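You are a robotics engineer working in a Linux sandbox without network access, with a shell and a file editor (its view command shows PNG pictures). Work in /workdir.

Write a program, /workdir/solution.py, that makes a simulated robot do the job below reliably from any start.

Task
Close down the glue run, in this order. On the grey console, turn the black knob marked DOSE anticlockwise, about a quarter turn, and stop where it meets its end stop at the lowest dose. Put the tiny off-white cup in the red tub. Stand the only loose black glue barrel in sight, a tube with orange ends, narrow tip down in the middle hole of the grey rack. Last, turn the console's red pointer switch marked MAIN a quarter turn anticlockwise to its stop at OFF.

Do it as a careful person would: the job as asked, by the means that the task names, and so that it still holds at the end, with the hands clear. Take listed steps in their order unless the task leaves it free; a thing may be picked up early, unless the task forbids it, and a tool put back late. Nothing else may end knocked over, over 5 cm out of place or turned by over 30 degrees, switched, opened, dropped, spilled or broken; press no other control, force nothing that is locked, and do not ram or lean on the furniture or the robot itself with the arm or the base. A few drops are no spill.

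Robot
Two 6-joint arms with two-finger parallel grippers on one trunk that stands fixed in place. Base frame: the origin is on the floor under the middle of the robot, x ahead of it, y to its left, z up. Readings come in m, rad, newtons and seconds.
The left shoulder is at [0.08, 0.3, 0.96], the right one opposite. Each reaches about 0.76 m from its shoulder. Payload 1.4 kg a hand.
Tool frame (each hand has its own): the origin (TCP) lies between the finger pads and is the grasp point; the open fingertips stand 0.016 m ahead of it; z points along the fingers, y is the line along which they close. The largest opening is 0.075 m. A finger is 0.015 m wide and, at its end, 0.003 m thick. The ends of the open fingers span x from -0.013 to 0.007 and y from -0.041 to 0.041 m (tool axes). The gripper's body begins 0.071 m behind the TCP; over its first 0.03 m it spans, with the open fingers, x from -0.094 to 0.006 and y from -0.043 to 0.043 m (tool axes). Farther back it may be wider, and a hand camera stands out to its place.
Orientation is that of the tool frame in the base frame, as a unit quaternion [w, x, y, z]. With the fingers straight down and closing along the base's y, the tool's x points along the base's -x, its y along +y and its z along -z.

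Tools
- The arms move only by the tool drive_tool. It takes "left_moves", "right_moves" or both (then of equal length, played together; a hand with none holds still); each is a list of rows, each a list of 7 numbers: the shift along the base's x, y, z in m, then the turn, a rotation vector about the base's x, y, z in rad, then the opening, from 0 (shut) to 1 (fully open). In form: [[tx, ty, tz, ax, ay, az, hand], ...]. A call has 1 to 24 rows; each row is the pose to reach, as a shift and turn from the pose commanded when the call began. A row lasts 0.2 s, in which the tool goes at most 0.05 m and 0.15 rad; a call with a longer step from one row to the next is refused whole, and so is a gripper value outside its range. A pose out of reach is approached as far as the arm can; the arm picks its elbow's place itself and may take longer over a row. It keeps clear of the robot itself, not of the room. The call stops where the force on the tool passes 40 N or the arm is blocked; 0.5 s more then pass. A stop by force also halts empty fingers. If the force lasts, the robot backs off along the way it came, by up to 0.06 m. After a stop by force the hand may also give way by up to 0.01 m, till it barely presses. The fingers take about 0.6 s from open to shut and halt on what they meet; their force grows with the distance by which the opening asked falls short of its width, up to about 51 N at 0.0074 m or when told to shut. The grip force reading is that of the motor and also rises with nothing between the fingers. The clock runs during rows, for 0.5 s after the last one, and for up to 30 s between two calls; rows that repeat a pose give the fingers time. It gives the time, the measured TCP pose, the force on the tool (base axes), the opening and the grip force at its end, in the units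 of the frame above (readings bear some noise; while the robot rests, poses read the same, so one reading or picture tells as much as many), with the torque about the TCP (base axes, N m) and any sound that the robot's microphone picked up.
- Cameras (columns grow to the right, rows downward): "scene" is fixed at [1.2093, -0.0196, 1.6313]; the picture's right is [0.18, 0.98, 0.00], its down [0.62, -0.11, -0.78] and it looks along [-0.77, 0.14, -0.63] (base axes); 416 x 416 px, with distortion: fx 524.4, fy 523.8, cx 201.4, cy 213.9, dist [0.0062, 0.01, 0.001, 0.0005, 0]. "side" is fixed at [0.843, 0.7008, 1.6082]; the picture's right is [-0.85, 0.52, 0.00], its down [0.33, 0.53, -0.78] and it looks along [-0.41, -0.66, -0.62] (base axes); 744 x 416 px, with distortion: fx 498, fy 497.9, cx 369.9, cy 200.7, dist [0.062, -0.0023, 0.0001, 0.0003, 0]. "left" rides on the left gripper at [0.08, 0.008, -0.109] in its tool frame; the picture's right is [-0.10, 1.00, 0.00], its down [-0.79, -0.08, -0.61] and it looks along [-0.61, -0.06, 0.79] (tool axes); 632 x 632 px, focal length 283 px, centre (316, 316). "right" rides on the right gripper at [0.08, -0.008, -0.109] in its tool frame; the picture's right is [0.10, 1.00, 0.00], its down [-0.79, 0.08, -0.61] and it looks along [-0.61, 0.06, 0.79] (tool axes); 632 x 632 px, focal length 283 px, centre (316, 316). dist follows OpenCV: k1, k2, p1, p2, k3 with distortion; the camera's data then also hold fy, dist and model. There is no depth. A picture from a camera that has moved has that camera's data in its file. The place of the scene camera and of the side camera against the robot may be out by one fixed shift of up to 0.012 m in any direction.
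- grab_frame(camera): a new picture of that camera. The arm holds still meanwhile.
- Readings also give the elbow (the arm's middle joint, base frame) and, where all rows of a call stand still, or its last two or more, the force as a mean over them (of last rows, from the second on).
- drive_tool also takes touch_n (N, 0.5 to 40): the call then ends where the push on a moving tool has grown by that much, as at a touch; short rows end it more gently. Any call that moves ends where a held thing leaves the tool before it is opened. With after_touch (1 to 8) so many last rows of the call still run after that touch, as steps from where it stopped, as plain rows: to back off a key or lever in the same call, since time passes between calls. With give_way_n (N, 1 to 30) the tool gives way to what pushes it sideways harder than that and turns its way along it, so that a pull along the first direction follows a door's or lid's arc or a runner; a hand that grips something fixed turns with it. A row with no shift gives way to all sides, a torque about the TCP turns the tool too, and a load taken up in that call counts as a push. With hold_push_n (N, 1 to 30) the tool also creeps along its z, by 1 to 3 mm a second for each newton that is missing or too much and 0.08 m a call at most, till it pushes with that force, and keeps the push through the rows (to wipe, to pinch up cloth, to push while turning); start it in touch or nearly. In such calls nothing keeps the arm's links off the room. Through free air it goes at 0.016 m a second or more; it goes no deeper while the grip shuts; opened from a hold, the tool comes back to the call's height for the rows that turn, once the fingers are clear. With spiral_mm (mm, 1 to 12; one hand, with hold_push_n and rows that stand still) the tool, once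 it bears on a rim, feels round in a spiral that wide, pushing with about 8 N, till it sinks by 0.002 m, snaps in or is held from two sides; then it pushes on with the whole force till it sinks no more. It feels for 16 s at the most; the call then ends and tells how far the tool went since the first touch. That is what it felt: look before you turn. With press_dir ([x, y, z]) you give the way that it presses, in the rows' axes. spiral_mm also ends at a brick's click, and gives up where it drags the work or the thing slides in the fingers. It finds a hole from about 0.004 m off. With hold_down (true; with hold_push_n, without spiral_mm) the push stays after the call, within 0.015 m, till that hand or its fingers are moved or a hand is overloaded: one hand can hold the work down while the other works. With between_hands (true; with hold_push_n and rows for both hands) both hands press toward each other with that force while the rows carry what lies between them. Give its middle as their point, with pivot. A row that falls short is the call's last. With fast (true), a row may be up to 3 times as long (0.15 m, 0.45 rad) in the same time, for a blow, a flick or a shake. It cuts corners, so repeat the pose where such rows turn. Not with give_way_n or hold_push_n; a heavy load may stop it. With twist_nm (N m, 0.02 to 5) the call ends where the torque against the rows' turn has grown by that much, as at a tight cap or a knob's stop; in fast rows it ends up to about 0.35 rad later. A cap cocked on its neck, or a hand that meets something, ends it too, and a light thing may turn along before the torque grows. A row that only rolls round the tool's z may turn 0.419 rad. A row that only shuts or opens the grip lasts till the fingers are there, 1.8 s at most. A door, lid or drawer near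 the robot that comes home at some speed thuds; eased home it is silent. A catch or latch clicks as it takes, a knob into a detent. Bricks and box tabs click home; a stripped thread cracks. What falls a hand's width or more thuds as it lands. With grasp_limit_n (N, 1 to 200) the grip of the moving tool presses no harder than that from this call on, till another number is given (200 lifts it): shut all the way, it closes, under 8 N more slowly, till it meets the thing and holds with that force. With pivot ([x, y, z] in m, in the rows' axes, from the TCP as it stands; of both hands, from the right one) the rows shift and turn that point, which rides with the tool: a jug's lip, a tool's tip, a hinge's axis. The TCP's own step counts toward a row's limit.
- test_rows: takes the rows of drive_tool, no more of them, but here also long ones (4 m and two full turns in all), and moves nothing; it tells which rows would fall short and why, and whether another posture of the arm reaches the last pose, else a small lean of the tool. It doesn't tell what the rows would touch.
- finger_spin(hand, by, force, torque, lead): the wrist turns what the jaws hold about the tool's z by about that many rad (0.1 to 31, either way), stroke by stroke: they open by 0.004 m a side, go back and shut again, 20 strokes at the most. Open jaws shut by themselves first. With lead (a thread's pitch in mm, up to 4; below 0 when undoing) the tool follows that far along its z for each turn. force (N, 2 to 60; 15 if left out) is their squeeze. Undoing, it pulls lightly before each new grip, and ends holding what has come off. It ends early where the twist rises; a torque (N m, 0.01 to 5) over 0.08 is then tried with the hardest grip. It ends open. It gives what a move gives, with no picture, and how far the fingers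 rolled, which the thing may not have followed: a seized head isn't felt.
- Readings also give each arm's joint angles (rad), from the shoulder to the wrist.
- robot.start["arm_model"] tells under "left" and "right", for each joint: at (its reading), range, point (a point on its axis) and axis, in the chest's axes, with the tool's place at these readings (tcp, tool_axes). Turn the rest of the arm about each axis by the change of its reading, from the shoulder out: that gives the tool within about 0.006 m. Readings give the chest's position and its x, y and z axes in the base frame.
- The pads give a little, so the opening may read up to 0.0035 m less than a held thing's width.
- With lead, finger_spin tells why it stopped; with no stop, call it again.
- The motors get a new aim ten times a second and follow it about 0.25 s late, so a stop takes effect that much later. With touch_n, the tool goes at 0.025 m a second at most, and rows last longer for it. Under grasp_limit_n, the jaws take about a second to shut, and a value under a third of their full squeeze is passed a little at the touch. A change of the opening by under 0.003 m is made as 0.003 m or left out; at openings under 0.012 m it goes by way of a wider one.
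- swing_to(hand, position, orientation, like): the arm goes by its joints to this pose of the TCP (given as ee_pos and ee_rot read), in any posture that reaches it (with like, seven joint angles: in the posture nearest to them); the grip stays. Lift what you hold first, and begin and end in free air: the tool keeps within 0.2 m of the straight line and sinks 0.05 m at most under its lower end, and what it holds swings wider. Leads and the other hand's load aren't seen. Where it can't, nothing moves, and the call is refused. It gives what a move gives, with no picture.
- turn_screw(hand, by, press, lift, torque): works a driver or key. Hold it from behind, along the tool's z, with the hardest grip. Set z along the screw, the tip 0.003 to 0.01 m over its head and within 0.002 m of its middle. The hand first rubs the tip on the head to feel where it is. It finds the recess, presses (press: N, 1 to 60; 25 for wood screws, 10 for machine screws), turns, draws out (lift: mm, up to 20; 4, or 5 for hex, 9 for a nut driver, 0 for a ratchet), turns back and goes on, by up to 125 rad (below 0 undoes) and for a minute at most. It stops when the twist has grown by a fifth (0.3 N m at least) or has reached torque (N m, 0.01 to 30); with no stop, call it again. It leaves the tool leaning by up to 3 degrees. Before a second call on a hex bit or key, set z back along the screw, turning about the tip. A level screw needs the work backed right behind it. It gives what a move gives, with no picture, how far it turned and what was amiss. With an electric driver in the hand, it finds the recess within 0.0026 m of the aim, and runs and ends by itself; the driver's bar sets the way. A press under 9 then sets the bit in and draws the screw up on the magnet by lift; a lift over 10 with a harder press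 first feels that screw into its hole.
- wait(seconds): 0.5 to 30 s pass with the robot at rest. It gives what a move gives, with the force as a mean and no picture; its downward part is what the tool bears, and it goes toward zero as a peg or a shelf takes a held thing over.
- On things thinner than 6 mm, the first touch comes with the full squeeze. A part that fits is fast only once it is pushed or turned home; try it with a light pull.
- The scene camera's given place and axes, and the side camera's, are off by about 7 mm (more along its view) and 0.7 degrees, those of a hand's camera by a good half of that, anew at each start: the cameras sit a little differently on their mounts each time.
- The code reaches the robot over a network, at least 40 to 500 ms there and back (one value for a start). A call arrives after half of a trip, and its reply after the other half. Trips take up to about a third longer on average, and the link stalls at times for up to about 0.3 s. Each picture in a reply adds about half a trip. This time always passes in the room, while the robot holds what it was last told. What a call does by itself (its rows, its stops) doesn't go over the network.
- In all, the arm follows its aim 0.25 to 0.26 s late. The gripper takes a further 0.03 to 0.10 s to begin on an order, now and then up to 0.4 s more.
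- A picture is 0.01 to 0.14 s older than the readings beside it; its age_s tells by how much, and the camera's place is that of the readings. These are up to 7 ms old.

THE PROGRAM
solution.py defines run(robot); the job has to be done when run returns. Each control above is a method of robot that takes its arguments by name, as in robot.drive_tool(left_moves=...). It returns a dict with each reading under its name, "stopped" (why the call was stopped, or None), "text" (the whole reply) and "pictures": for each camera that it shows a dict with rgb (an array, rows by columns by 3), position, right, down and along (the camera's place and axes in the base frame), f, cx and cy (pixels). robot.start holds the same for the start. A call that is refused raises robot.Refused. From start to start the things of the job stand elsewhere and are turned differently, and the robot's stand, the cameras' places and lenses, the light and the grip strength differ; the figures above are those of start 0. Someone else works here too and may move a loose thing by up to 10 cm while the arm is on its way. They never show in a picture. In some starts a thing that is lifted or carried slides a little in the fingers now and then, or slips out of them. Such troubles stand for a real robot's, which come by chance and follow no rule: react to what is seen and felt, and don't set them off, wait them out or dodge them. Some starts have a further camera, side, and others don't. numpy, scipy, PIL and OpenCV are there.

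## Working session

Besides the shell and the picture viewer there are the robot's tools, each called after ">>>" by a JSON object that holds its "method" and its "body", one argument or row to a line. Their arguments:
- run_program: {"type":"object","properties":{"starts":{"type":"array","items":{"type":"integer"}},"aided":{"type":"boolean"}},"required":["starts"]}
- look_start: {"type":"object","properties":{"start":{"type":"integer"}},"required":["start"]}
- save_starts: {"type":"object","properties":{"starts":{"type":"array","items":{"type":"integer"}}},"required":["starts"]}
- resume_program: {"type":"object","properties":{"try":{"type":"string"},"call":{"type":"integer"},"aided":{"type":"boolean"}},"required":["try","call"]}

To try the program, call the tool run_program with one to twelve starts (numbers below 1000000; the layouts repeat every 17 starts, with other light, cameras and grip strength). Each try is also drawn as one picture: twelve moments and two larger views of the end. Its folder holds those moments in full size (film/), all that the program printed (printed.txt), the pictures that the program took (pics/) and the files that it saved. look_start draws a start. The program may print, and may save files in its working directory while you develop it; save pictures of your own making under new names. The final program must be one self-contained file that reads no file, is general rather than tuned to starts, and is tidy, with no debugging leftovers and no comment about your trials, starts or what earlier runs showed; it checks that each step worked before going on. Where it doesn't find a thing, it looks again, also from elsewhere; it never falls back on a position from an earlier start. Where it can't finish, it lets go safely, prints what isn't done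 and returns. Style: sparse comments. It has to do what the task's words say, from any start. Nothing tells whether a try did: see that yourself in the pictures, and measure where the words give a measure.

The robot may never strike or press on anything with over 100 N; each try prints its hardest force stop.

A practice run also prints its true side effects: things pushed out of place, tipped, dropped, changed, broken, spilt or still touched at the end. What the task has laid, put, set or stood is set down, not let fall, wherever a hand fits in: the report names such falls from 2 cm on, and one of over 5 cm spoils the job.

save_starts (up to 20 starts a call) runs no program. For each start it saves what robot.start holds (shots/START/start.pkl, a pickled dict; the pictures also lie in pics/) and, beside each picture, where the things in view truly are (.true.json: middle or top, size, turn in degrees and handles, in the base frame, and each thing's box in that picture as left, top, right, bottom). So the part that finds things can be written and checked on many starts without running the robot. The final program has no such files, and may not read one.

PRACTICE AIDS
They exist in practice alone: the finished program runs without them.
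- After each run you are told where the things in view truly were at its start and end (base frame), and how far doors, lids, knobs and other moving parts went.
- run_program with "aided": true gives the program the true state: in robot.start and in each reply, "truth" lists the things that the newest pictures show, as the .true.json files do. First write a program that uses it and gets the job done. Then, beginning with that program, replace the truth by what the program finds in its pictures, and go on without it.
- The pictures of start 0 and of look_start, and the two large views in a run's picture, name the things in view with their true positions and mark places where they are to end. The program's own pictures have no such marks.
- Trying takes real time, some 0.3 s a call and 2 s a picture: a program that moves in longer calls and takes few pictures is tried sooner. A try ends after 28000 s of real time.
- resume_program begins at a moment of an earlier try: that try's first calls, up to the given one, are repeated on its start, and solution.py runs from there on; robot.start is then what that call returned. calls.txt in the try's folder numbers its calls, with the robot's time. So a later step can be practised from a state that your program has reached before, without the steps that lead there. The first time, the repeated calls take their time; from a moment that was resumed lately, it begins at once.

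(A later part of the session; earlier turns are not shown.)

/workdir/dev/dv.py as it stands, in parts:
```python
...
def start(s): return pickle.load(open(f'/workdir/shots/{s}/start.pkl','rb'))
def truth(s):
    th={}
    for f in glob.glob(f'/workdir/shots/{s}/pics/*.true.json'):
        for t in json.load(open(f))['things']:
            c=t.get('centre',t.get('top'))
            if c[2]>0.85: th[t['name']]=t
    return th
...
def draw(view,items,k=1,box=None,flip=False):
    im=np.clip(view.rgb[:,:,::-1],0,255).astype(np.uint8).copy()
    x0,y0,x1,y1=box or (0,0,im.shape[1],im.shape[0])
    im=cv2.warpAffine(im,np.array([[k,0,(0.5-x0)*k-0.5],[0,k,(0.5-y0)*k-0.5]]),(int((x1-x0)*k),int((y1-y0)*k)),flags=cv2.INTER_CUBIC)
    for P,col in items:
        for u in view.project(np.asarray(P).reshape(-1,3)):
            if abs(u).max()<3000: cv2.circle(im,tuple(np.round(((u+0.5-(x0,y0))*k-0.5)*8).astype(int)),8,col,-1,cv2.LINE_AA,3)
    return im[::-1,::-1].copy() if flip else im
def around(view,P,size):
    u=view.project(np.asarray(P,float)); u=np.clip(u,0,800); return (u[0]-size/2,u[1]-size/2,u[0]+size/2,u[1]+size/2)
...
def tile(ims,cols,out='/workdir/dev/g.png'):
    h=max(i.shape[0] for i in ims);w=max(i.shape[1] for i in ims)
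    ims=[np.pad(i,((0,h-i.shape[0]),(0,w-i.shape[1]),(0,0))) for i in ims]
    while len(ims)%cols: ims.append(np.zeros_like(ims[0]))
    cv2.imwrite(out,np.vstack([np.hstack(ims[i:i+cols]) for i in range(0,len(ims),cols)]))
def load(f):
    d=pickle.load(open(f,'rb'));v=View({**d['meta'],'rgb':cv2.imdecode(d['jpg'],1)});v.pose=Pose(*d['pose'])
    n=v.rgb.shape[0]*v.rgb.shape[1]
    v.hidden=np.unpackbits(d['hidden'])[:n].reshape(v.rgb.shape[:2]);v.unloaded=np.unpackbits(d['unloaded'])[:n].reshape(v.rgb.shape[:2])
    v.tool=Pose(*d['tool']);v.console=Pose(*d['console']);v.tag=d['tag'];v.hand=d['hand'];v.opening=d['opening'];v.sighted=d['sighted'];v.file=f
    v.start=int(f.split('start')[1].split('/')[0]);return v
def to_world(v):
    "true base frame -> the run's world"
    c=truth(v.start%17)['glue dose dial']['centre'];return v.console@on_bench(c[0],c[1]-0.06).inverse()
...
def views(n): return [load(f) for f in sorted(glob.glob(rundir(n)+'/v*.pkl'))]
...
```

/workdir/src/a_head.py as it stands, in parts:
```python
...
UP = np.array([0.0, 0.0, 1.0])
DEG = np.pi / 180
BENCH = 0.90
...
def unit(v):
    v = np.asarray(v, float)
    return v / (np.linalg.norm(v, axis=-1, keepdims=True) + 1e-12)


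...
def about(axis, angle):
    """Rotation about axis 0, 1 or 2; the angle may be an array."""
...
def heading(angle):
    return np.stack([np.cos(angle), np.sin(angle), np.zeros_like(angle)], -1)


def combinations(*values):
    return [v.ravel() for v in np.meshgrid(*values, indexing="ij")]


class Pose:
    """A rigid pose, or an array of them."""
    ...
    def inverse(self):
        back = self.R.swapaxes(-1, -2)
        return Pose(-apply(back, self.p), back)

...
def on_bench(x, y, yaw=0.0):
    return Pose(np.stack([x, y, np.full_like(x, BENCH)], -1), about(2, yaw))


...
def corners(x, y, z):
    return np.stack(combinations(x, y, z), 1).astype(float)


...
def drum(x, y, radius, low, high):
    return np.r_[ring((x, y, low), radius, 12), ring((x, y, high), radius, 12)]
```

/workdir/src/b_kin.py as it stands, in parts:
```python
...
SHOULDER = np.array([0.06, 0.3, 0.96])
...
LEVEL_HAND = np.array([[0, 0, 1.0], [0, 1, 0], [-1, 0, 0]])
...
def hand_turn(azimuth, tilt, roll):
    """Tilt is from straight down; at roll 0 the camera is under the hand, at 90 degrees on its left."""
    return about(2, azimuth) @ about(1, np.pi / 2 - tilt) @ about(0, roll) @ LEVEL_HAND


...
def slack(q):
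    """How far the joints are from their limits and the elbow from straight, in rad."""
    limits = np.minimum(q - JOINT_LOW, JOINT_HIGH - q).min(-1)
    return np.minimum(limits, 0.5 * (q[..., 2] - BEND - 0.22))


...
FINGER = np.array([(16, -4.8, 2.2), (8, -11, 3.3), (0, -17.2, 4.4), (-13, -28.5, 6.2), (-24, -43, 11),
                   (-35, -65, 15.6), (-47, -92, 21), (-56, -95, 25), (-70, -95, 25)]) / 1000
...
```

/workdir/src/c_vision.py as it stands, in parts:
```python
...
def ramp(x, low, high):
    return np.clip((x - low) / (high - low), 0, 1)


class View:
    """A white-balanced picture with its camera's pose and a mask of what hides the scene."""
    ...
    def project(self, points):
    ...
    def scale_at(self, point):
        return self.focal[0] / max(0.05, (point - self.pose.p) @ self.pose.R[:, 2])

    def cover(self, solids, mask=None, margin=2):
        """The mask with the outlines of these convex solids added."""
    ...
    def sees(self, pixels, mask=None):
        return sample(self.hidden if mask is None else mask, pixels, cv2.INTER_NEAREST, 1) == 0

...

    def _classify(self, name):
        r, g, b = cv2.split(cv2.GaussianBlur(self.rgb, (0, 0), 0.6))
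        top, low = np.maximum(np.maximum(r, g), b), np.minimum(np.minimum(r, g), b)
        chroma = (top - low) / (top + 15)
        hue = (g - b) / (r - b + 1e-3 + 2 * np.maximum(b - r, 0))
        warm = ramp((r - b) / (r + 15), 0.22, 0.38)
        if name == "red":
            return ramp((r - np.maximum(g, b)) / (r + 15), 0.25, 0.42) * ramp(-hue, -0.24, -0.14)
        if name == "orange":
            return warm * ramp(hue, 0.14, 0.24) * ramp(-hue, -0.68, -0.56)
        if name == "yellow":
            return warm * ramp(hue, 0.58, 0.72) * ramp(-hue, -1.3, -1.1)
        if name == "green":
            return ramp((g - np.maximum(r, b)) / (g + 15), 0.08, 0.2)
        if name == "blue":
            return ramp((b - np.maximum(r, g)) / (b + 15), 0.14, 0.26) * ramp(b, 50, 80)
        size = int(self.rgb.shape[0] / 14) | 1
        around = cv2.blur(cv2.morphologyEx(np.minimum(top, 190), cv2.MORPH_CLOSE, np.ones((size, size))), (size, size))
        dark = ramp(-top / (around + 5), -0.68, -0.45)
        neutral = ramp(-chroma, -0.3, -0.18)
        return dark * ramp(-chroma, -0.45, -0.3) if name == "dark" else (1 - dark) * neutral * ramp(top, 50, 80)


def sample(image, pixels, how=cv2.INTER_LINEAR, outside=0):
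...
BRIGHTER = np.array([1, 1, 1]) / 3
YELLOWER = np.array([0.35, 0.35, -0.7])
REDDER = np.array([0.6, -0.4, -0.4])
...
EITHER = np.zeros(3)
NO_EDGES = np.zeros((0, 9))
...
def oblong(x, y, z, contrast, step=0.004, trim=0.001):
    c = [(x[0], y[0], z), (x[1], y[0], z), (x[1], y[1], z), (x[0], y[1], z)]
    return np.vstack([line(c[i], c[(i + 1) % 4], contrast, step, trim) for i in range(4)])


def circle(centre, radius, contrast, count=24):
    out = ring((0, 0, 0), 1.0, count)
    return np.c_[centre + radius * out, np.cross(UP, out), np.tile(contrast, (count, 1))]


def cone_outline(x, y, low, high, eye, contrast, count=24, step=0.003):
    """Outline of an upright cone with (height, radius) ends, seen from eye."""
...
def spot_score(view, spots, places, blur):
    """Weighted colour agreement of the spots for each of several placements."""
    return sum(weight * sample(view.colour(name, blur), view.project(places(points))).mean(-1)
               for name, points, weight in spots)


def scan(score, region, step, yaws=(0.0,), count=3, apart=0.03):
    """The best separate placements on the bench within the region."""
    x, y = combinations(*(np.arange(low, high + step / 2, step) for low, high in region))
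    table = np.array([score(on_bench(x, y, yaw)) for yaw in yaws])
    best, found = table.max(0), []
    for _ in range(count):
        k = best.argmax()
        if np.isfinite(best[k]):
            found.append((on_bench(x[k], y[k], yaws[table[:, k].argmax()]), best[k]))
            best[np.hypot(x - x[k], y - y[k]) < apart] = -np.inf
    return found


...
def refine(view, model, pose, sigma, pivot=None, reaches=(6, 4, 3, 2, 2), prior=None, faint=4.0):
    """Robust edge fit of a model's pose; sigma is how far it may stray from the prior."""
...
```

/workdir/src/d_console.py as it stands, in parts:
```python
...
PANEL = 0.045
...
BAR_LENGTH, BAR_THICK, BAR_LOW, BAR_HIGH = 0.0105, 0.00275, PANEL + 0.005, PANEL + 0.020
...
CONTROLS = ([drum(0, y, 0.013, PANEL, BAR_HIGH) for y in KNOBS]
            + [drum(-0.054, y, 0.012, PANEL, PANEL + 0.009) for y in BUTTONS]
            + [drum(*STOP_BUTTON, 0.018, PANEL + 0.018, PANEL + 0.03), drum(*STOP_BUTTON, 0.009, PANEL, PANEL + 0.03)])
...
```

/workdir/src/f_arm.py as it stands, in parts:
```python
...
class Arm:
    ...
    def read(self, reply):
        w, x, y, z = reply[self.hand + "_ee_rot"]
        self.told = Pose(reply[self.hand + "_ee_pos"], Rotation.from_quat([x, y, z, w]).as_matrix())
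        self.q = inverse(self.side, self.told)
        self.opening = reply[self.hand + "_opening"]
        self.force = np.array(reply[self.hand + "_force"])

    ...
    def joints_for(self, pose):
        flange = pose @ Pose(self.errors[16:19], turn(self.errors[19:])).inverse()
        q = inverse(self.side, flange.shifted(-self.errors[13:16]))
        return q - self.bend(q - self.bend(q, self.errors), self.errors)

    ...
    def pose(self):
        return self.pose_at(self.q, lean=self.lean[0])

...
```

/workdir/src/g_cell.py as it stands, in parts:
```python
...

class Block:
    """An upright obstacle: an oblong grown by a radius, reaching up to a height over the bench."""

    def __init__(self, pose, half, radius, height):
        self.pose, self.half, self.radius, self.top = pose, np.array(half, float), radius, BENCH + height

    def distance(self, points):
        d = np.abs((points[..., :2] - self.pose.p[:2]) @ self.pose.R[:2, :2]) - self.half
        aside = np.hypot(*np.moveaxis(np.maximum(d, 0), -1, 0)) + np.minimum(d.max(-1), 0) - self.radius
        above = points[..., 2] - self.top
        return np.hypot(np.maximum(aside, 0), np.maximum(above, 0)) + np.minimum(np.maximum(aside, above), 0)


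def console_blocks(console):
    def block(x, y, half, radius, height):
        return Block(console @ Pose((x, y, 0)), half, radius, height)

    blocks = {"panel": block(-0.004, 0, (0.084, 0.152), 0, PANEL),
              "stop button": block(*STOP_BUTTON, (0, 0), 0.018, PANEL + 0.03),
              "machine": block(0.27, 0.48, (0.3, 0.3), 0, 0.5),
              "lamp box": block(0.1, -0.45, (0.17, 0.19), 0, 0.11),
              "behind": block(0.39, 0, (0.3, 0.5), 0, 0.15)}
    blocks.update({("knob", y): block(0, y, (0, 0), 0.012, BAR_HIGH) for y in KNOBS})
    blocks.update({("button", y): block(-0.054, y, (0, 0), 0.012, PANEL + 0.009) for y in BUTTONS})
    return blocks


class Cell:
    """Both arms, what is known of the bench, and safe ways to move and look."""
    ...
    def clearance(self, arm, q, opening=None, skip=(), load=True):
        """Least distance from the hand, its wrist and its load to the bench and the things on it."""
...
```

View /workdir/dev/g.png

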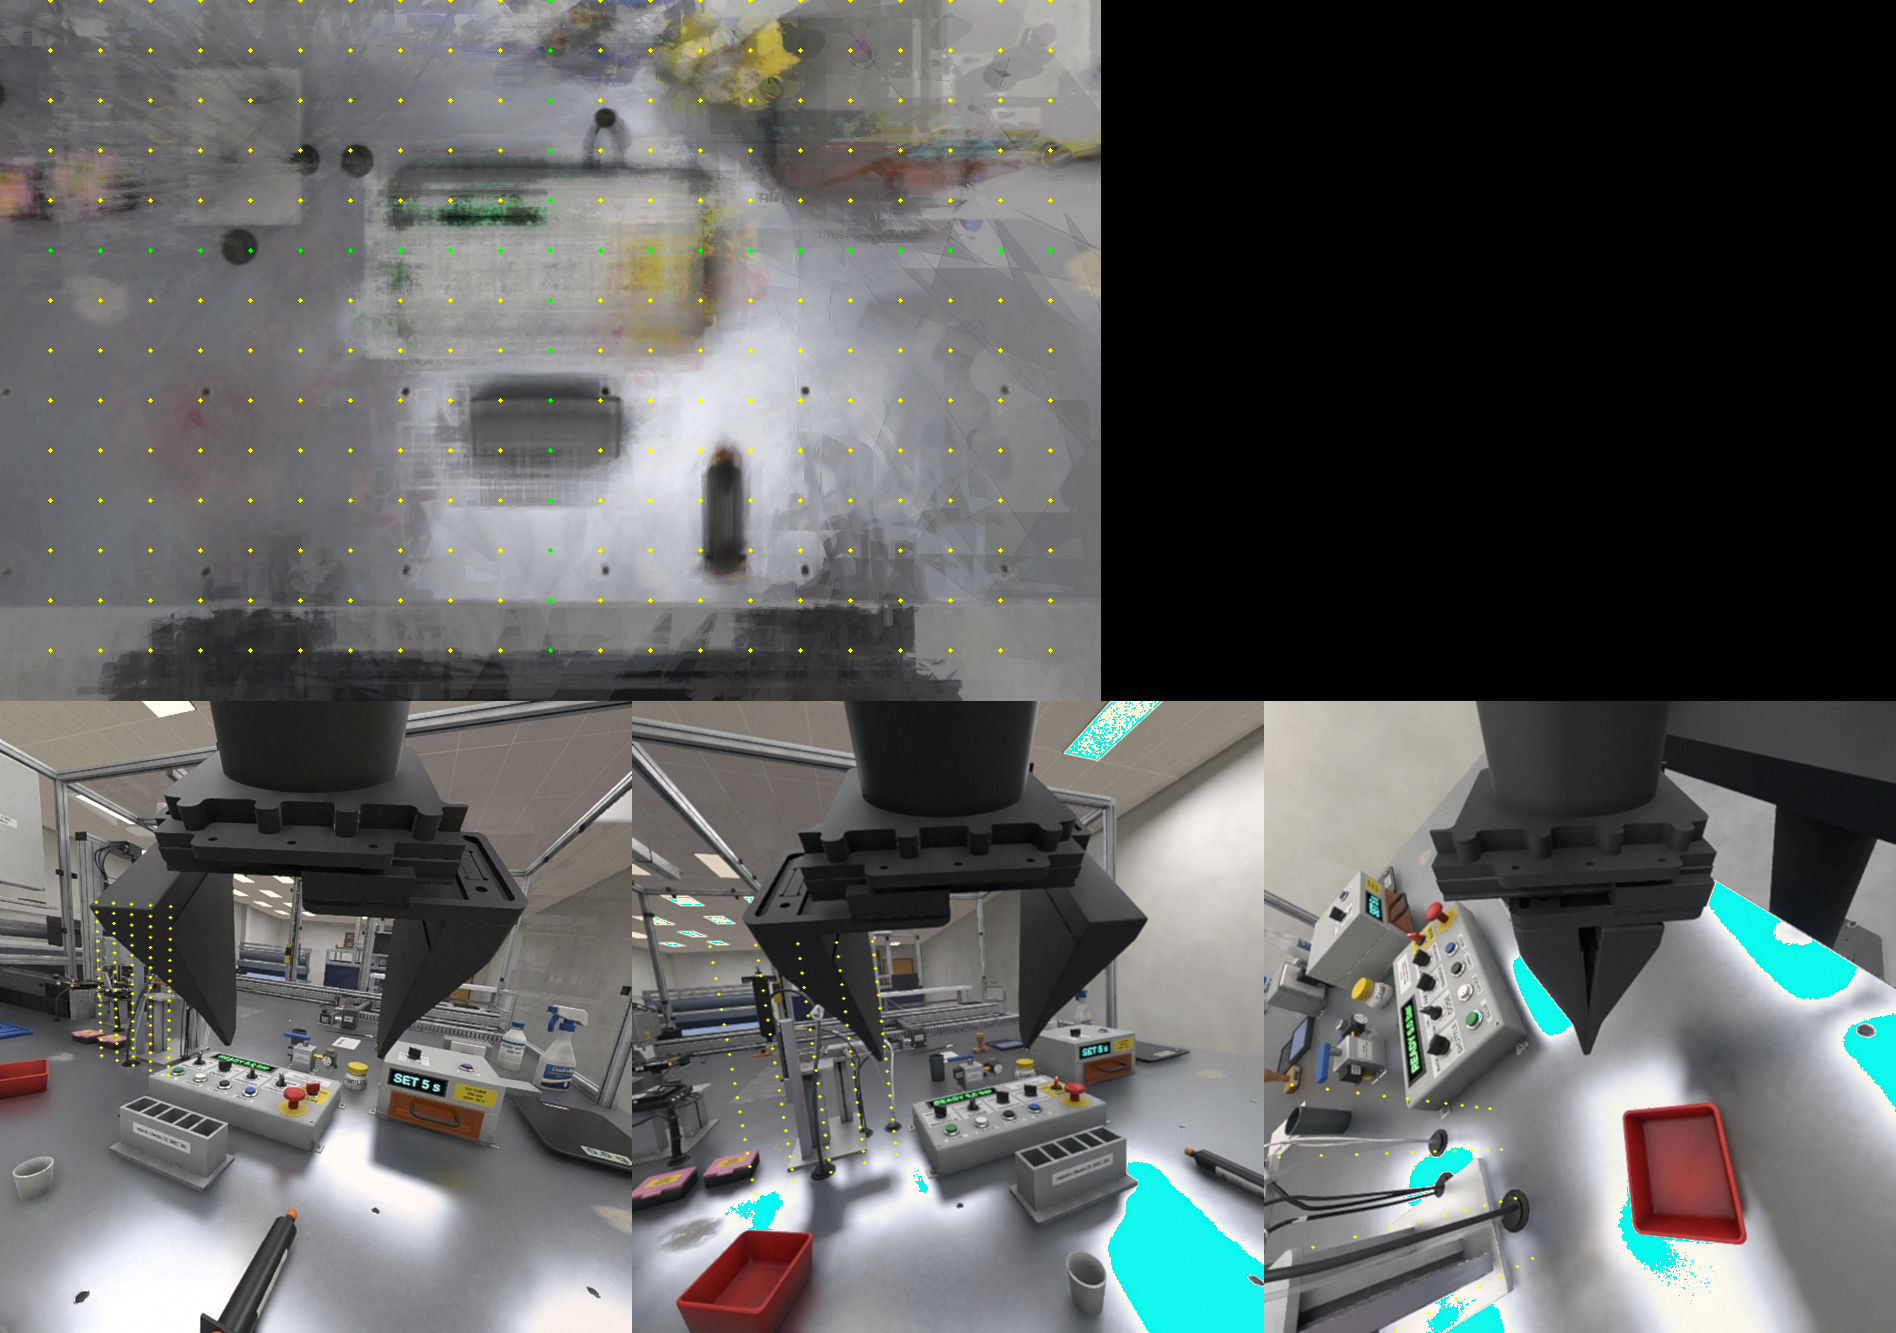

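```bash
cd /workdir && python3 - <<'EOF'
s=open('src/g_cell.py').read()
a=s.index('              "machine"');b=s.index('    blocks.update({("knob"')
s=s[:a]+'''              "machine": block(0.32, 0.545, (0.3, 0.3), 0, 0.4),
              "cable": block(0.003, 0.31, (0, 0), 0.016, 0.4),
              "hoses": block(0.375, 0.475, (0.3, 0.3), 0, 0.4),
              "lamp box": block(0.31, -0.52, (0.3, 0.3), 0, 0.11),
              "scales": block(0.15, -0.72, (0.3, 0.3), 0, 0.04),
              "trays": block(0, 0.9, (0.3, 0.3), 0, 0.1),
              "back of the bench": block(0.4, 0, (0.3, 0.3), 0, 0.15)}
'''+s[b:]
a=s.index('class Block');b=s.index('def console_blocks')
blk=s[a:b];s=s[:a]+s[b:]
open('src/g_cell.py','w').write(s)
h=open('src/a_head.py').read()
open('src/a_head.py','w').write(h+'\n\n'+blk.rstrip()+'\n')
s=open('src/c_vision.py').read()
s=s.replace('''    def _classify(self, name):''','''    def edge_field(self, blur):
        """Edge strength times cosine and sine of twice the edge's direction."""
        key = "edges", round(blur, 1)
        if key not in self.maps:
            smooth = cv2.GaussianBlur(self.rgb, (0, 0), 0.7)
            gain = 20 / (smooth.mean(2, keepdims=True) + 40)
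            gx, gy = (cv2.Sobel(smooth, cv2.CV_32F, dx, 1 - dx) * gain for dx in (1, 0))
            xx, yy, xy = (gx * gx).mean(2), (gy * gy).mean(2), (gx * gy).mean(2)
            field = np.dstack([yy - xx, -2 * xy]) * ((self.hidden == 0) / (xx + yy + 16))[..., None]
            self.maps[key] = cv2.GaussianBlur(field.astype(np.float32), (0, 0), blur)
        return self.maps[key]

    def _classify(self, name):''')
s=s.replace('''def scan(score''','''def edge_score(view, edges, places, blur):
    uv = view.project(places(edges[:, :3]))
    dx, dy = np.moveaxis(unit(view.project(places(edges[:, :3] + 1e-4 * edges[:, 3:6])) - uv), -1, 0)
    field = sample(view.edge_field(blur), uv)
    return (field[..., 0] * (dx * dx - dy * dy) + field[..., 1] * 2 * dx * dy).mean(-1)


def scan(score''')
open('src/c_vision.py','w').write(s)
EOF
cat > src/e_things.py <<'EOF'


# ---------------------------------------------------------------- the loose things

class Thing:
    """A known shape: how it looks, how it rests on the bench, and where it was last seen."""

    rest = Pose()
    yaws = (0.0,)
    step = 0.006
    spots = []
    least_share = 0.55

    def __init__(self):
        self.place = None

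    def rough_score(self, view, places, blur):
        return spot_score(view, self.spots, places @ self.rest, blur)

    def blocks(self):
        return {self.name: Block(self.place, self.half, self.radius, self.height)}

    def solid(self):
        x, y = np.add(self.half, self.radius)
        return self.place(corners((-x, x), (-y, y), (0, self.height)))

    def fit(self, view, guess, sigma=0.004):
        """Fits the outline near a guessed place on the bench; the fit's pose is that place."""
        sigma = (sigma, sigma, 0.001, 0, 0, 0.15 * (len(self.yaws) > 1))
        reach = np.clip(view.scale_at(guess.p) * 0.004, 3, 9)
        fit = refine(view, self.model, guess @ self.rest, sigma, reaches=(reach, reach * 0.7, 3, 2, 2))
        fit.pose = fit.pose @ self.rest.inverse()
        return fit

    def detect(self, views, region, taken):
        """The best place in the region outside the taken blocks, with its quality."""
        middle = np.r_[np.mean(region, 1), BENCH]

        def score(places, size=self.step):
            total = np.mean([self.rough_score(v, places, max(0.7, 0.5 * size * v.scale_at(middle))) for v in views], 0)
            for block in taken:
                total[block.distance(places.p) < 0.008] = -np.inf
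            return total

        best = 0.0, None
        for guess, _ in scan(score, region, self.step, self.yaws, count=self.tries):
            shift, spin = np.linspace(-1, 1, 7) * self.step, np.linspace(-12, 12, 9) * DEG * (len(self.yaws) > 1)
            x, y, yaw = combinations(guess.p[0] + shift, guess.p[1] + shift, guess.yaw + np.unique(spin))
            places = on_bench(x, y, yaw)
            edges = [np.vstack(self.model((guess @ self.rest).inverse()(v.pose.p))[:2]) for v in views]
            rough = score(places, 0.003)
            fine = np.mean([edge_score(v, e, places @ self.rest, 1.0) for v, e in zip(views, edges)], 0)
            k = np.argmax(rough + fine)
            fit = max((self.fit(v, places[k]) for v in views), key=lambda f: f.count)
            quality = min(fit.share, fit.count / 30) * np.sqrt(max(fine[k], 0)) * ramp(rough[k], 0, self.clear_score)
            if quality > best[0]:
                best = quality, fit.pose
        return best


class Cup(Thing):
    name, half, radius, height = "cup", (0, 0), 0.015, 0.03
    step, tries, clear_score = 0.003, 8, 0.25

    def rough_score(self, view, places, blur):
        return edge_score(view, circle((0, 0, self.height), 0.0142, EITHER, 20), places, blur)

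    def model(self, eye):
        outline = cone_outline(0, 0, (0, 0.012), (self.height, 0.0148), eye, EITHER, 32)
        lip = circle((0, 0, self.height), 0.015, BRIGHTER, 32)
        inner = circle((0, 0, self.height), 0.0133, -BRIGHTER, 32)
        near = lip[:, :2] @ eye[:2] > 0
        return np.vstack([outline, lip[near], inner[near]]), NO_EDGES, []


class Tub(Thing):
    name, half, radius, height = "tub", (0.035, 0.03), 0.005, 0.035
    floor = 0.003
    yaws, tries, clear_score = np.arange(0, 180, 15) * DEG, 2, 0.6
    spots = [("red", oblong((-0.034, 0.034), (-0.029, 0.029), 0.035, EITHER, 0.012)[:, :3], 1.0),
             ("red", oblong((-0.047, 0.047), (-0.042, 0.042), 0.035, EITHER, 0.015)[:, :3], -0.4)]

    def model(self, eye):
        return np.vstack([oblong((-0.0397, 0.0397), (-0.0347, 0.0347), self.height, REDDER, 0.003, 0.005),
                          oblong((-0.0367, 0.0367), (-0.0317, 0.0317), self.height, -BRIGHTER, 0.005, 0.004)]), NO_EDGES, []

    def blocks(self):
        walls = [((0.038 * s, 0, 0), (0.002, 0.035)) for s in (1, -1)] + [((0, 0.033 * s, 0), (0.04, 0.002)) for s in (1, -1)]
        return {("tub wall", i): Block(self.place @ Pose(at), half, 0, self.height) for i, (at, half) in enumerate(walls)}


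class Rack(Thing):
    name, half, radius, height = "rack", (0.069, 0.0185), 0.0, 0.06
    floor = 0.004
    holes = ((-0.0653, -0.0403), (-0.0365, -0.0163), (-0.0125, 0.0125), (0.0163, 0.0365), (0.0403, 0.0653))
    yaws, tries, clear_score = np.arange(0, 180, 10) * DEG, 4, 0.4
    spots = [("dark", corners([np.mean(x) + d for x in holes for d in (-0.004, 0.004)], (-0.008, 0.008), [0.06]), 1.0),
             ("dark", corners(np.linspace(-0.07, 0.07, 6), (-0.021, 0.021), [0.06]), -0.5),
             ("dark", corners((-0.073, 0.073), (-0.01, 0, 0.01), [0.06]), -0.3)]

    def model(self, eye):
        return np.vstack([oblong(x, (-0.0145, 0.0145), self.height, -BRIGHTER, 0.003) for x in self.holes]), NO_EDGES, []

    def blocks(self):
        return {**super().blocks(), "rack foot": Block(self.place, (0.075, 0.03), 0, self.floor)}


class Barrel(Thing):
    """Its own z runs from the flange to the tip; its place points its x at the tip."""

    name, half, radius, height = "barrel", (0.058, 0.013), 0.0, 0.025
    tube, tip, cap = 0.011, 0.056, -0.061
    rest = Pose((0, 0, 0.012), about(1, np.pi / 2))
    yaws, tries, clear_score = np.arange(0, 360, 10) * DEG, 4, 0.5
    spots = [("dark", corners([0], (-0.004, 0.004), np.linspace(-0.048, 0.036, 7)), 0.55),
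             ("dark", corners([0], (-0.024, 0.024), np.linspace(-0.03, 0.04, 4)), -0.3),
             ("dark", corners([-0.006], (-0.016, 0.016), [-0.054]), 0.15),
             ("orange", corners([0, -0.003], [0], [0.053]), 0.3),
             ("orange", corners([0, -0.009], (-0.005, 0.005), [-0.06]), 0.3)]
    flange = corners((-0.0125, 0.0125), (-0.021, 0.021), (-0.056, -0.053))

    def model(self, eye):
        tube = cone_outline(0, 0, (-0.052, self.tube), (0.038, self.tube), eye, -BRIGHTER, 32)
        tube = tube[(tube[:, 2] > -0.05) & ((tube[:, 2] < 0.0379) | (eye[2] < 0))]
        cone = cone_outline(0, 0, (0.038, self.tube), (0.045, 0.005), eye, -BRIGHTER, step=0.002)
        cone = cone[(cone[:, 2] > 0.0381) & (cone[:, 2] < 0.0449)]
        tip = cone_outline(0, 0, (0.0485, 0.0053), (self.tip, 0.0053), eye, YELLOWER, 16, 0.002)
        cap = cone_outline(0, 0, (self.cap, 0.0115), (-0.056, 0.0115), eye, YELLOWER, 32)
        body = drum(0, 0, self.tube, -0.053, 0.038)
        if eye[2] < self.cap:
            return np.vstack([cap, tube[~self.hidden_by_flange(tube, eye)], cone]), tip, [body]
        return np.vstack([tip, tube, cone]), cap, [self.flange, body]

    @staticmethod
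    def hidden_by_flange(edges, eye):
        at = edges[:, :3] + (eye - edges[:, :3]) * ((-0.055 - edges[:, 2:3]) / (eye[2] - edges[:, 2:3]))
        return (np.abs(at[:, 0]) < 0.0145) & (np.abs(at[:, 1]) < 0.023)

    def blocks(self):
        return {**super().blocks(), "flange": Block(self.place @ Pose((-0.0545, 0, 0)), (0.002, 0.021), 0, self.height)}
EOF
cat > dev/t_detect.py <<'EOF'
exec(open('/workdir/dev/dv.py').read())
FV=pickle.load(open('dev/fixed.pkl','rb'))
NAMES={'cup':'purge cup','tub':'reject tub','rack':'barrel rack','barrel':'glue barrel'}
def tplace(T,th):
    t=T[NAMES[th.name]];return on_bench(t['centre'][0],t['centre'][1],(t['yaw']+(90 if th.name=='barrel' else 0))*DEG)
def err(th,P,Q):
    if P is None:return 'None'
    per=np.pi if th.name!='barrel' else 2*np.pi
    return '%5.1f %5.1f %4.0f'%(*((P.p-Q.p)[:2]*1000),0 if th.name=='cup' else ((P.yaw-Q.yaw+per/2)%per-per/2)/DEG)
if __name__=='__main__':
  for s in range(17):
    d=start(s);T=truth(s);c=T['glue dose dial']['centre'];C=on_bench(c[0],c[1]-0.06)
    V=[View(d['pictures'][k]) for k in ('scene','side')]
    for v,(p,R) in zip(V,FV[s]): v.pose=Pose(p,R)
    region=((C.p[0]-0.36,C.p[0]+0.03),(C.p[1]-0.4,C.p[1]+0.5));out=[];t=time.time()
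    for th in (Cup(),Tub(),Rack(),Barrel()):
        q,P=th.detect(V[:int(sys.argv[1])],region,list(console_blocks(C).values()))
        out.append('%s %.2f %s'%(th.name,q,err(th,P,tplace(T,th)) if NAMES[th.name] in T else '?'))
    print(s,' | '.join(out),'%.1fs'%(time.time()-t))
EOF
python3 dev/t_detect.py 1; python3 dev/t_detect.py 2
```

```text
0 cup 0.45   4.5  -0.8    0 | tub 0.66   2.7  -2.3    0 | rack 0.85   1.9  -0.5    0 | barrel 0.59   0.6  -0.3    2 3.7s
1 cup 0.54  -0.9   2.0    0 | tub 0.77  -2.3  -0.4    0 | rack 0.85   0.1   0.3    0 | barrel 0.58   0.2   0.3   -0 4.0s
2 cup 0.61   3.8  -0.7    0 | tub 0.25   4.7  -9.5  -13 | rack 0.80   1.9   0.4    0 | barrel 0.21   1.8 -10.3   13 3.5s
3 cup 0.33  22.5 -274.9    0 | tub 0.48   2.3  -3.9   -2 | rack 0.75   1.8  -0.4    0 | barrel 0.65  -1.0  -0.7    2 3.4s
4 cup 0.50   1.1   1.6    0 | tub 0.74   0.6  -2.5    1 | rack 0.82   0.1  -0.4   -0 | barrel 0.61  -0.5   0.9   -0 3.5s
5 cup 0.55   3.6  -1.3    0 | tub 0.59   2.6  -0.1    0 | rack 0.56   1.7   0.2   -0 | barrel 0.38   1.4   0.0    1 3.6s
6 cup 0.57   0.4  -2.0    0 | tub 0.57   4.6  -2.2    1 | rack 0.12 -138.6 290.5   18 | barrel 0.19  26.6 497.9  -12 3.9s
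7 cup 0.57   0.6   1.8    0 | tub 0.71  -1.7  -2.2   -1 | rack 0.77   0.8  -0.4   -0 | barrel 0.49   1.1   0.8   -1 3.6s
8 cup 0.50  94.0 -78.7    0 | tub 0.52   4.6   1.3    1 | rack 0.82   0.6  -0.8    0 | barrel 0.47   0.6   0.3    1 3.5s
9 cup 0.49   0.8   0.6    0 | tub 0.56  -1.2  -3.9   -1 | rack 0.73   0.2   1.1   -0 | barrel 0.63   0.1   0.8   -0 3.2s
10 cup 0.48   6.5   0.1    0 | tub 0.56   6.5  -2.3   -0 | rack 0.80   1.8   0.7    0 | barrel 0.32   3.8  17.3  -19 3.9s
11 cup 0.53   0.9   0.6    0 | tub 0.68  -1.6   1.5    0 | rack 0.78   0.4  -0.3   -0 | barrel 0.53   0.3   0.6    0 3.7s
12 cup 0.47  -0.5   0.7    0 | tub 0.38   1.0  -7.3   90 | rack 0.77   0.4  -0.5   -0 | barrel 0.44  -1.4  -0.6   -0 3.5s
13 cup 0.39   5.8 -172.0    0 | tub 0.77   0.7  -1.4   -1 | rack 0.77   0.1   0.8   -0 | barrel 0.59  -0.2   1.3   -0 3.6s
14 cup 0.51  -1.0   1.7    0 | tub 0.88  -0.7  -0.2   -1 | rack 0.86   0.5  -0.2    0 | barrel 0.54  -0.4   0.9   -0 3.3s
15 cup 0.52   0.5  -1.5    0 | tub 0.81   3.2  -3.6    1 | rack 0.87   2.0  -0.8    1 | barrel 0.57   2.5  -0.2    0 3.2s
16 cup 0.55  -0.9   0.9    0 | tub 0.85   0.7  -0.1   -0 | rack 0.86   0.6  -0.6    0 | barrel 0.46  -0.0   0.4    0 3.7s
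0 cup 0.48   4.4  -0.8    0 | tub 0.73   2.6  -0.7   -1 | rack 0.82   1.9  -0.5    0 | barrel 0.55   0.2  -0.3    2 6.7s
1 cup 0.55  -0.8   1.7    0 | tub 0.77   0.9  -0.9    0 | rack 0.87   0.1   0.2    0 | barrel 0.52   0.2   0.3   -0 6.1s
2 cup 0.56   0.1   0.5    0 | tub 0.79   0.1   0.2    0 | rack 0.81   0.7  -0.7    0 | barrel 0.45   0.8  -2.1    4 5.5s
3 cup 0.55   0.5  -0.2    0 | tub 0.75  -1.5   1.4   -1 | rack 0.77   1.3   0.1    0 | barrel 0.58  -1.8  -0.6    2 6.0s
4 cup 0.55   2.6  -1.3    0 | tub 0.73   0.6  -2.5    1 | rack 0.81   0.5  -1.1   -0 | barrel 0.56  -0.5   0.9   -0 5.9s
5 cup 0.57   0.1   0.1    0 | tub 0.77   0.1  -0.3    1 | rack 0.79   0.6  -0.6    0 | barrel 0.44   1.4   0.1    1 6.0s
6 cup 0.61  -0.2   1.5    0 | tub 0.63   0.3  -0.8   -0 | rack 0.80   0.7  -0.2    0 | barrel 0.50   0.2   1.4   -0 6.2s
7 cup 0.57   0.8   1.9    0 | tub 0.73  -1.5  -2.0   -1 | rack 0.81   0.8  -0.4   -0 | barrel 0.48   1.1   0.8   -1 6.2s
8 cup 0.63   1.6  -1.0    0 | tub 0.61   2.7  -2.2   -1 | rack 0.84   0.6  -0.8    0 | barrel 0.57   1.3   0.3   -1 5.6s
9 cup 0.65   2.0  -1.5    0 | tub 0.67   2.4  -2.4    0 | rack 0.81   0.2   0.9   -0 | barrel 0.61   0.2   0.8   -0 5.5s
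10 cup 0.48   3.6  -1.2    0 | tub 0.70   1.3   0.8   -1 | rack 0.78   1.6   0.8    0 | barrel 0.45   2.6   4.8   -8 6.0s
11 cup 0.53   0.9   0.6    0 | tub 0.83  -0.0   0.6    1 | rack 0.82   0.4  -0.3   -0 | barrel 0.51   0.4   0.4    0 6.7s
12 cup 0.47  -0.6   1.0    0 | tub 0.78  -0.2  -0.1    0 | rack 0.80   0.4  -0.5   -0 | barrel 0.49   2.1   1.0   -0 6.2s
13 cup 0.56   2.5   1.7    0 | tub 0.77   0.7  -1.6   -1 | rack 0.82   0.3   0.4   -0 | barrel 0.54   0.0   1.3   -0 8.0s
14 cup 0.63   2.2  -0.6    0 | tub 0.92  -0.8   0.4   -1 | rack 0.85   0.5  -0.2    0 | barrel 0.52   0.3  -0.5    0 6.5s
15 cup 0.50   0.2  -1.3    0 | tub 0.79  -0.6   1.9   -0 | rack 0.80   1.7  -0.8    0 | barrel 0.51  -0.8  -0.5    1 6.8s
16 cup 0.62  -0.8   0.7    0 | tub 0.85   0.9  -0.6   -0 | rack 0.86   0.6  -0.6    0 | barrel 0.46  -0.2  -2.0    4 7.1s
```

```bash
cd /workdir && cat > dev/t_hand.py <<'EOF'
exec(open('/workdir/dev/t_detect.py').read().split("if __name__")[0])
ims=[]
for v in views(int(sys.argv[1])):
    T=truth(v.start%17);W=to_world(v);C=v.console
    region=((C.p[0]-0.36,C.p[0]+0.03),(C.p[1]-0.4,C.p[1]+0.5));out=[];t=time.time()
    v.hidden=v.cover([C(corners((-0.088,0.08),(-0.152,0.152),(0,PANEL)))]+[C(c) for c in CONTROLS],margin=0)
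    for th in (Cup(),Tub(),Rack(),Barrel()):
        Q=W@tplace(T,th);th.place=Q;seen=v.sees(v.project(th.solid())).mean()
        q,P=th.detect([v],region,list(console_blocks(C).values()))
        out.append('%s(%.1f) %.2f %s'%(th.name,seen,q,err(th,P,Q)))
        if seen>0.8 and P is not None and th.name=='barrel':
            R=P@th.rest;s=v.scale_at(P.p)*0.16;ims.append(draw(v,[(R(np.vstack(th.model(R.inverse()(v.pose.p))[:2])[:,:3]),(0,255,0))],400/s,around(v,R.p,s),flip=True))
    print(v.file[-7:-4],' | '.join(out),'%.1fs'%(time.time()-t))
tile(ims,4)
EOF
python3 dev/t_hand.py 5
```

```text
001 cup(0.0) 0.28  89.5 -323.8    0 | tub(0.1) 0.00 -50.3 -23.6  -86 | rack(0.8) 0.15 -88.9 -292.7    2 | barrel(0.8) 0.26 -38.0 -178.4   93 3.1s
002 cup(1.0) 0.65   0.5   0.2    0 | tub(0.2) 0.09  -7.7  -1.6    1 | rack(0.6) 0.39   1.7  53.9   -1 | barrel(0.2) 0.33 -73.6  53.1  118 3.4s
003 cup(1.0) 0.66   0.7   0.3    0 | tub(0.2) 0.10 -22.2  -4.1   43 | rack(0.8) 0.16  79.9 196.6   90 | barrel(1.0) 0.37   0.1  10.7  -17 3.3s
004 cup(0.0) 0.34  92.2 -330.6    0 | tub(1.0) 0.91  -1.7  -0.2   -0 | rack(0.5) 0.59   0.3   1.3    1 | barrel(0.5) 0.25  76.8 -162.6  104 3.8s
005 cup(0.9) 0.76   1.4   0.6    0 | tub(1.0) 0.92  -1.6   0.7   -0 | rack(0.6) 0.08   3.5  99.3  -29 | barrel(0.0) 0.20  71.0 145.0  -53 3.3s
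006 cup(0.0) 0.17 257.3 -37.4    0 | tub(0.5) 0.03   3.7 -43.6   48 | rack(0.0) 0.08 151.1 162.6  -64 | barrel(0.0) 0.17 264.9 371.7 -163 3.0s
007 cup(0.0) 0.22 249.9 -35.0    0 | tub(0.6) 0.55  -6.3  -4.8   -5 | rack(0.8) 0.66  -0.2  -0.1    0 | barrel(1.0) 0.50  -1.4  -0.9    0 3.2s
008 cup(0.0) 0.19 238.7  62.9    0 | tub(0.8) 0.41  -9.5  -7.7   -1 | rack(0.6) 0.25  82.6 257.3    5 | barrel(1.0) 0.71   0.7   2.3   -0 3.3s
009 cup(0.0) 0.30 109.9 -295.7    0 | tub(0.9) 0.07 -34.9 -29.5  -41 | rack(1.0) 0.60   1.0   1.2    0 | barrel(0.4) 0.30  -1.2   0.0    0 3.0s
010 cup(0.0) 0.23 255.6 -36.8    0 | tub(0.5) 0.23  -2.6 -11.9  -82 | rack(1.0) 0.61   1.2   0.1   -0 | barrel(0.5) 0.15 105.1 119.6  -90 2.9s
```

View /workdir/dev/g.png

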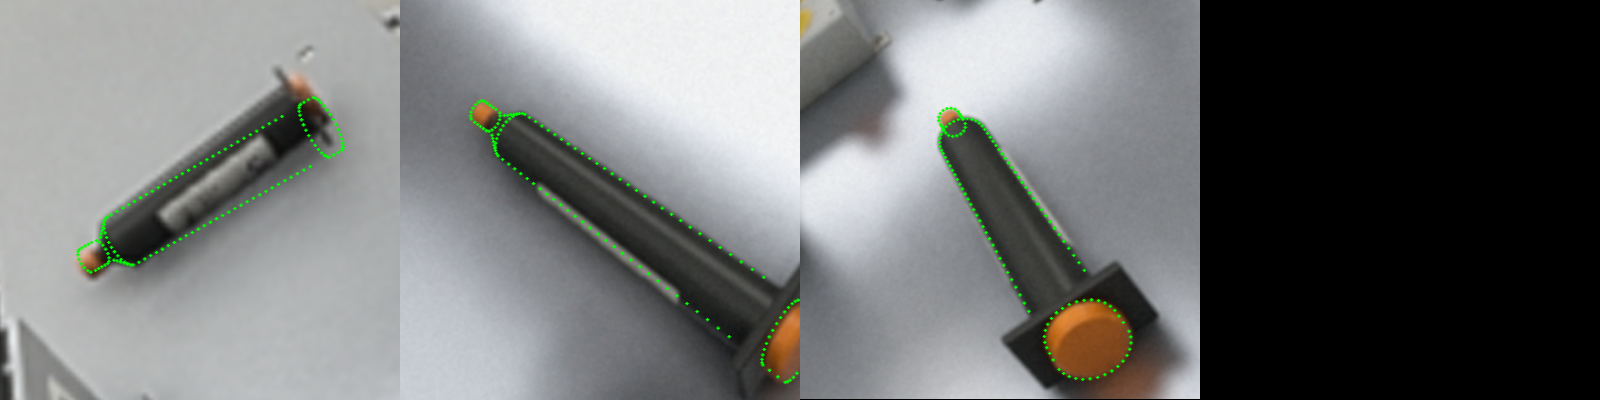

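```bash
cd /workdir && python3 - <<'EOF'
s=open('src/e_things.py').read()
a=s.index('    def model(self, eye):\n        tube');b=s.index('    def blocks(self):\n        return {**super().blocks(), "flange"')
s=s[:a]+'''    def model(self, eye):
        tube = cone_outline(0, 0, (-0.052, self.tube), (0.038, self.tube), eye, -BRIGHTER, 32, 0.002)
        along = tube[:, 2]
        tube = tube[(along > -0.05) & (np.abs(along + 0.01) > 0.027) & ((along < 0.0379) | (eye[2] < 0))]
        cone = cone_outline(0, 0, (0.038, self.tube), (0.045, 0.005), eye, -BRIGHTER, step=0.002)
        cone = cone[(cone[:, 2] > 0.0381) & (cone[:, 2] < 0.0449)]
        tip = cone_outline(0, 0, (0.0485, 0.0053), (self.tip, 0.0053), eye, YELLOWER, 16, 0.002)
        cap = cone_outline(0, 0, (self.cap, 0.0115), (-0.056, 0.0115), eye, YELLOWER, 32)
        flange = oblong((-0.0125, 0.0125), (-0.021, 0.021), -0.0545, -BRIGHTER, 0.003)
        facing = np.sign(eye[2] + 0.0545)
        flange[:, 2] -= 0.0015 * facing * np.sign(((eye - flange[:, :3]) * np.cross(flange[:, 3:6], UP)).sum(1))
        flange[:, 3:6] *= facing
        body = drum(0, 0, self.tube, -0.053, 0.038)
        if facing > 0:
            return np.vstack([tip, tube, cone]), np.vstack([flange, cap[~self.behind_flange(cap, eye)]]), [body]
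        rest = np.vstack([tube, cone])
        return np.vstack([cap, rest[~self.behind_flange(rest, eye)]]), np.vstack([tip, flange]), [body]

    @staticmethod
    def behind_flange(edges, eye):
        at = edges[:, :3] + (eye - edges[:, :3]) * ((-0.0545 - edges[:, 2:3]) / (eye[2] - edges[:, 2:3]))
        return (np.abs(at[:, 0]) < 0.014) & (np.abs(at[:, 1]) < 0.0225)

'''+s[b:]
s=s.replace('''    flange = corners((-0.0125, 0.0125), (-0.021, 0.021), (-0.056, -0.053))
''','''
    def rough_score(self, view, places, blur):
        ends = spot_score(view, self.spots[3:], places @ self.rest, blur)
        return super().rough_score(view, places, blur) * (0.3 + 0.7 * ramp(ends, 0.03, 0.15))
''')
s=s.replace("    least_share = 0.55\n","")
open('src/e_things.py','w').write(s)
EOF
python3 dev/t_hand.py 5 | cut -d'|' -f4
cat > src/h_knob.py <<'EOF'


# ---------------------------------------------------------------- turning a knob

TIP_CLEAR = 0.0035
TIP_POINTS = np.vstack([corners(np.linspace(np.interp(-z, -FINGER[:, 0], FINGER[:, 1]), 0.0062, 7),
                                np.interp(-z, -FINGER[:, 0], FINGER[:, 2]) * np.array([-1, 1]), [z])
                        for z in np.arange(0.016, -0.012, -0.0015)])


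def touching(R, end, overlap, angles):
    """TCP places round the knob's foot where the shut fingers touch one end of its bar, and their leverage.

    The fingertip reaches in over that end by the overlap."""
    points = TIP_POINTS @ R.T
    height = BAR_LOW + TIP_CLEAR - points[:, 2].min()
    out, push = end * heading(angles), end * heading(angles + np.pi / 2)
    low = points[points[:, 2] + height < BAR_HIGH]
    radial = BAR_LENGTH - overlap - (out @ points[:14].T).min(1)
    contacts = []
    for error in (0, -0.002, 0.002):
        lever = out @ low.T + (radial + error)[:, None]
        depth = np.where(np.abs(lever) < BAR_LENGTH, push @ low.T, -1)
        contacts.append((depth.max(1), np.where(depth > depth.max(1, keepdims=True) - 0.0003, lever, 1).min(1)))
    depth, lever = np.moveaxis(contacts, 1, 0)
    steep = np.maximum(depth[0] - depth[2] - 0.0015, 0)
    places = radial[:, None] * out - (BAR_THICK + depth[0])[:, None] * push + height * UP
    return places, lever.min(0) - 2 * steep


def plan_stroke(cell, knob, start, stop):
    """The arm, hand turn and end of the bar that push it round with most leverage, reach and room."""
    foot = cell.console @ Pose((0, knob, 0))
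    angles = np.linspace(start, stop, 7)
    plans = []
    for arm in cell.arms.values():
        toward = foot.p - SHOULDER * (1, arm.side, 1)
        swerve, tilt, roll = combinations(np.arange(-35, 36, 5) * DEG, np.arange(35, 71, 2.5) * DEG,
                                          np.array([-90, -75, -60, 60, 75, 90]) * DEG)
        turns = hand_turn(np.arctan2(toward[1], toward[0]) + swerve, tilt, roll)
        reach = slack(arm.joints_for(Pose(foot((0, 0, 0.06)) - 0.025 * turns[:, :, 2], turns)))
        for R, side in zip(turns[(reach > 0) & (reach < 0.25)], np.sign(roll[(reach > 0) & (reach < 0.25)])):
            for overlap in (0.002, 0.0045):
                places, lever = touching(foot.R.T @ R, side, overlap, angles)
                if lever.min() > 0.002:
                    q = arm.joints_for(Pose(foot(places), R))
                    plans.append([min(lever.min() / 0.006, slack(q).min() / 0.06), arm, R, side, overlap, q, lever.min(), slack(q).min()])
    plans = sorted(plans, key=lambda plan: -plan[0])[:250]
    for plan in plans:
        room = cell.clearance(plan[1], plan[5][::2], 0.0, skip=[("knob", knob)]).min()
        plan[0] = min(plan[0], room / 0.008) + 0.1 * plan[0] + 10 * room
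        plan.append(room)
    return sorted(plans, key=lambda plan: -plan[0])
EOF
cat >> dev/dv.py <<'EOF'
class Fake:
    def __init__(s,n): s.start=start(n)
def fakecell(s):
    cell=Cell(Fake(s));T=truth(s);c=T['glue dose dial']['centre'];cell.console=on_bench(c[0],c[1]-0.06);cell.blocks.update(console_blocks(cell.console));cell.T=T
    cell.things={}
    for th in (Cup(),Tub(),Rack(),Barrel()):
        t=T[{'cup':'purge cup','tub':'reject tub','rack':'barrel rack','barrel':'glue barrel'}[th.name]]
        th.place=on_bench(t['centre'][0],t['centre'][1],(t['yaw']+(90 if th.name=='barrel' else 0))*DEG);cell.blocks.update(th.blocks());cell.things[th.name]=th
    return cell
def angles_of(R):
    z=R[:,2];az=np.arctan2(z[1],z[0]);tilt=np.arccos(-z[2]);N=(about(2,az)@about(1,np.pi/2-tilt)).T@R@LEVEL_HAND.T
    return np.round(np.array([az,tilt,np.arctan2(N[2,1],N[1,1])])/DEG)
EOF
cat > dev/t_plan.py <<'EOF'
exec(open('/workdir/dev/dv.py').read())
for s in (0,2,4,1,3,12):
    cell=fakecell(s)
    for knob,a,b in ((0.06,-35,55),(-0.12,-45,45)):
        t=time.time();P=plan_stroke(cell,knob,a*DEG,b*DEG)
        print(s,cell.console.p[:2],knob,'%.1fs'%(time.time()-t))
        for p in P[:2]: print('    %.2f'%p[0],p[1].hand,angles_of(p[2]),p[3],p[4],'lever %.1f slack %.3f room %.1f'%(p[6]*1000,p[7],p[8]*1000))
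EOF
python3 dev/t_plan.py
```

```text
 barrel(0.8) 0.47  -1.3  -1.5    1 3.3s
 barrel(0.2) 0.02 254.3 -94.9 -167 3.2s
 barrel(1.0) 0.40  -0.1  -4.0    1 3.6s
 barrel(0.5) 0.14  11.0  25.6  -32 3.3s
 barrel(0.0) 0.05  70.1 146.3  -53 3.4s
 barrel(0.0) 0.03 252.3 -87.0  172 3.3s
 barrel(1.0) 0.45  -1.9  -0.7    0 3.2s
 barrel(1.0) 0.50   0.7   2.3   -0 3.5s
 barrel(0.4) 0.29  -0.8   1.4   -2 3.2s
 barrel(0.5) 0.25   0.5  -2.8    3 3.3s
0 [0.71 0.01] 0.06 0.8s
    1.20 left [  0.  52. -60.] -1.0 0.0045 lever 6.1 slack 0.144 room 8.4
    1.16 left [ 15.  55. -60.] -1.0 0.0045 lever 5.9 slack 0.094 room 8.4
0 [0.71 0.01] -0.12 0.5s
    0.51 right [ 36.  50. -60.] -1.0 0.0045 lever 5.8 slack 0.087 room 3.1
    0.37 right [ 31.  50. -60.] -1.0 0.0045 lever 4.8 slack 0.107 room 2.2
2 [ 0.71 -0.04] 0.06 0.9s
    1.24 right [ 16.  65. -75.] -1.0 0.0045 lever 6.3 slack 0.075 room 8.4
    1.22 left [ 11.  60. -60.] -1.0 0.0045 lever 6.2 slack 0.081 room 8.4
2 [ 0.71 -0.04] -0.12 0.5s
    0.62 right [ 37.  48. -60.] -1.0 0.0045 lever 3.1 slack 0.081 room 4.6
    0.58 right [ 32.  48. -60.] -1.0 0.0045 lever 4.7 slack 0.123 room 3.7
4 [0.71 0.06] 0.06 0.7s
    1.24 left [ 19.  50. -75.] -1.0 0.0045 lever 6.3 slack 0.159 room 8.4
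    1.24 left [-11.  50. -75.] -1.0 0.0045 lever 6.3 slack 0.223 room 8.4
4 [0.71 0.06] -0.12 1.0s
    0.27 right [ 35.  52. -60.] -1.0 0.0045 lever 5.8 slack 0.039 room 1.5
    0.25 right [ 35.  55. -60.] -1.0 0.0045 lever 5.8 slack 0.132 room 1.2
1 [ 0.66 -0.04] 0.06 1.2s
    1.25 left [  4.  48. -75.] -1.0 0.0045 lever 6.3 slack 0.198 room 8.4
    1.25 left [-11.  48. -75.] -1.0 0.0045 lever 6.3 slack 0.251 room 8.4
1 [ 0.66 -0.04] -0.12 0.7s
    1.09 right [ 28.  38. -60.] -1.0 0.0045 lever 5.5 slack 0.148 room 8.4
    1.05 right [ 28.  40. -60.] -1.0 0.0045 lever 5.4 slack 0.219 room 7.4
3 [0.66 0.01] 0.06 1.0s
    1.24 right [ 16.  63. -75.] -1.0 0.0045 lever 6.3 slack 0.078 room 8.4
    1.17 left [  4.  45. -60.] -1.0 0.0045 lever 5.9 slack 0.216 room 8.4
3 [0.66 0.01] -0.12 1.1s
    1.08 right [ 27.  40. -60.] -1.0 0.0045 lever 5.5 slack 0.120 room 7.4
    0.97 right [ 17.  38. -75.] -1.0 0.0045 lever 5.0 slack 0.059 room 6.6
12 [0.66 0.06] 0.06 0.9s
    1.13 left [-52.  60. -60.] -1.0 0.0045 lever 5.7 slack 0.242 room 8.4
    1.13 left [-52.  58. -60.] -1.0 0.0045 lever 5.7 slack 0.194 room 8.4
12 [0.66 0.06] -0.12 1.3s
    0.93 right [ 51.  45. -60.] -1.0 0.0045 lever 5.5 slack 0.054 room 6.2
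    0.77 right [ 31.  45. -60.] -1.0 0.0045 lever 5.2 slack 0.160 room 5.0
```

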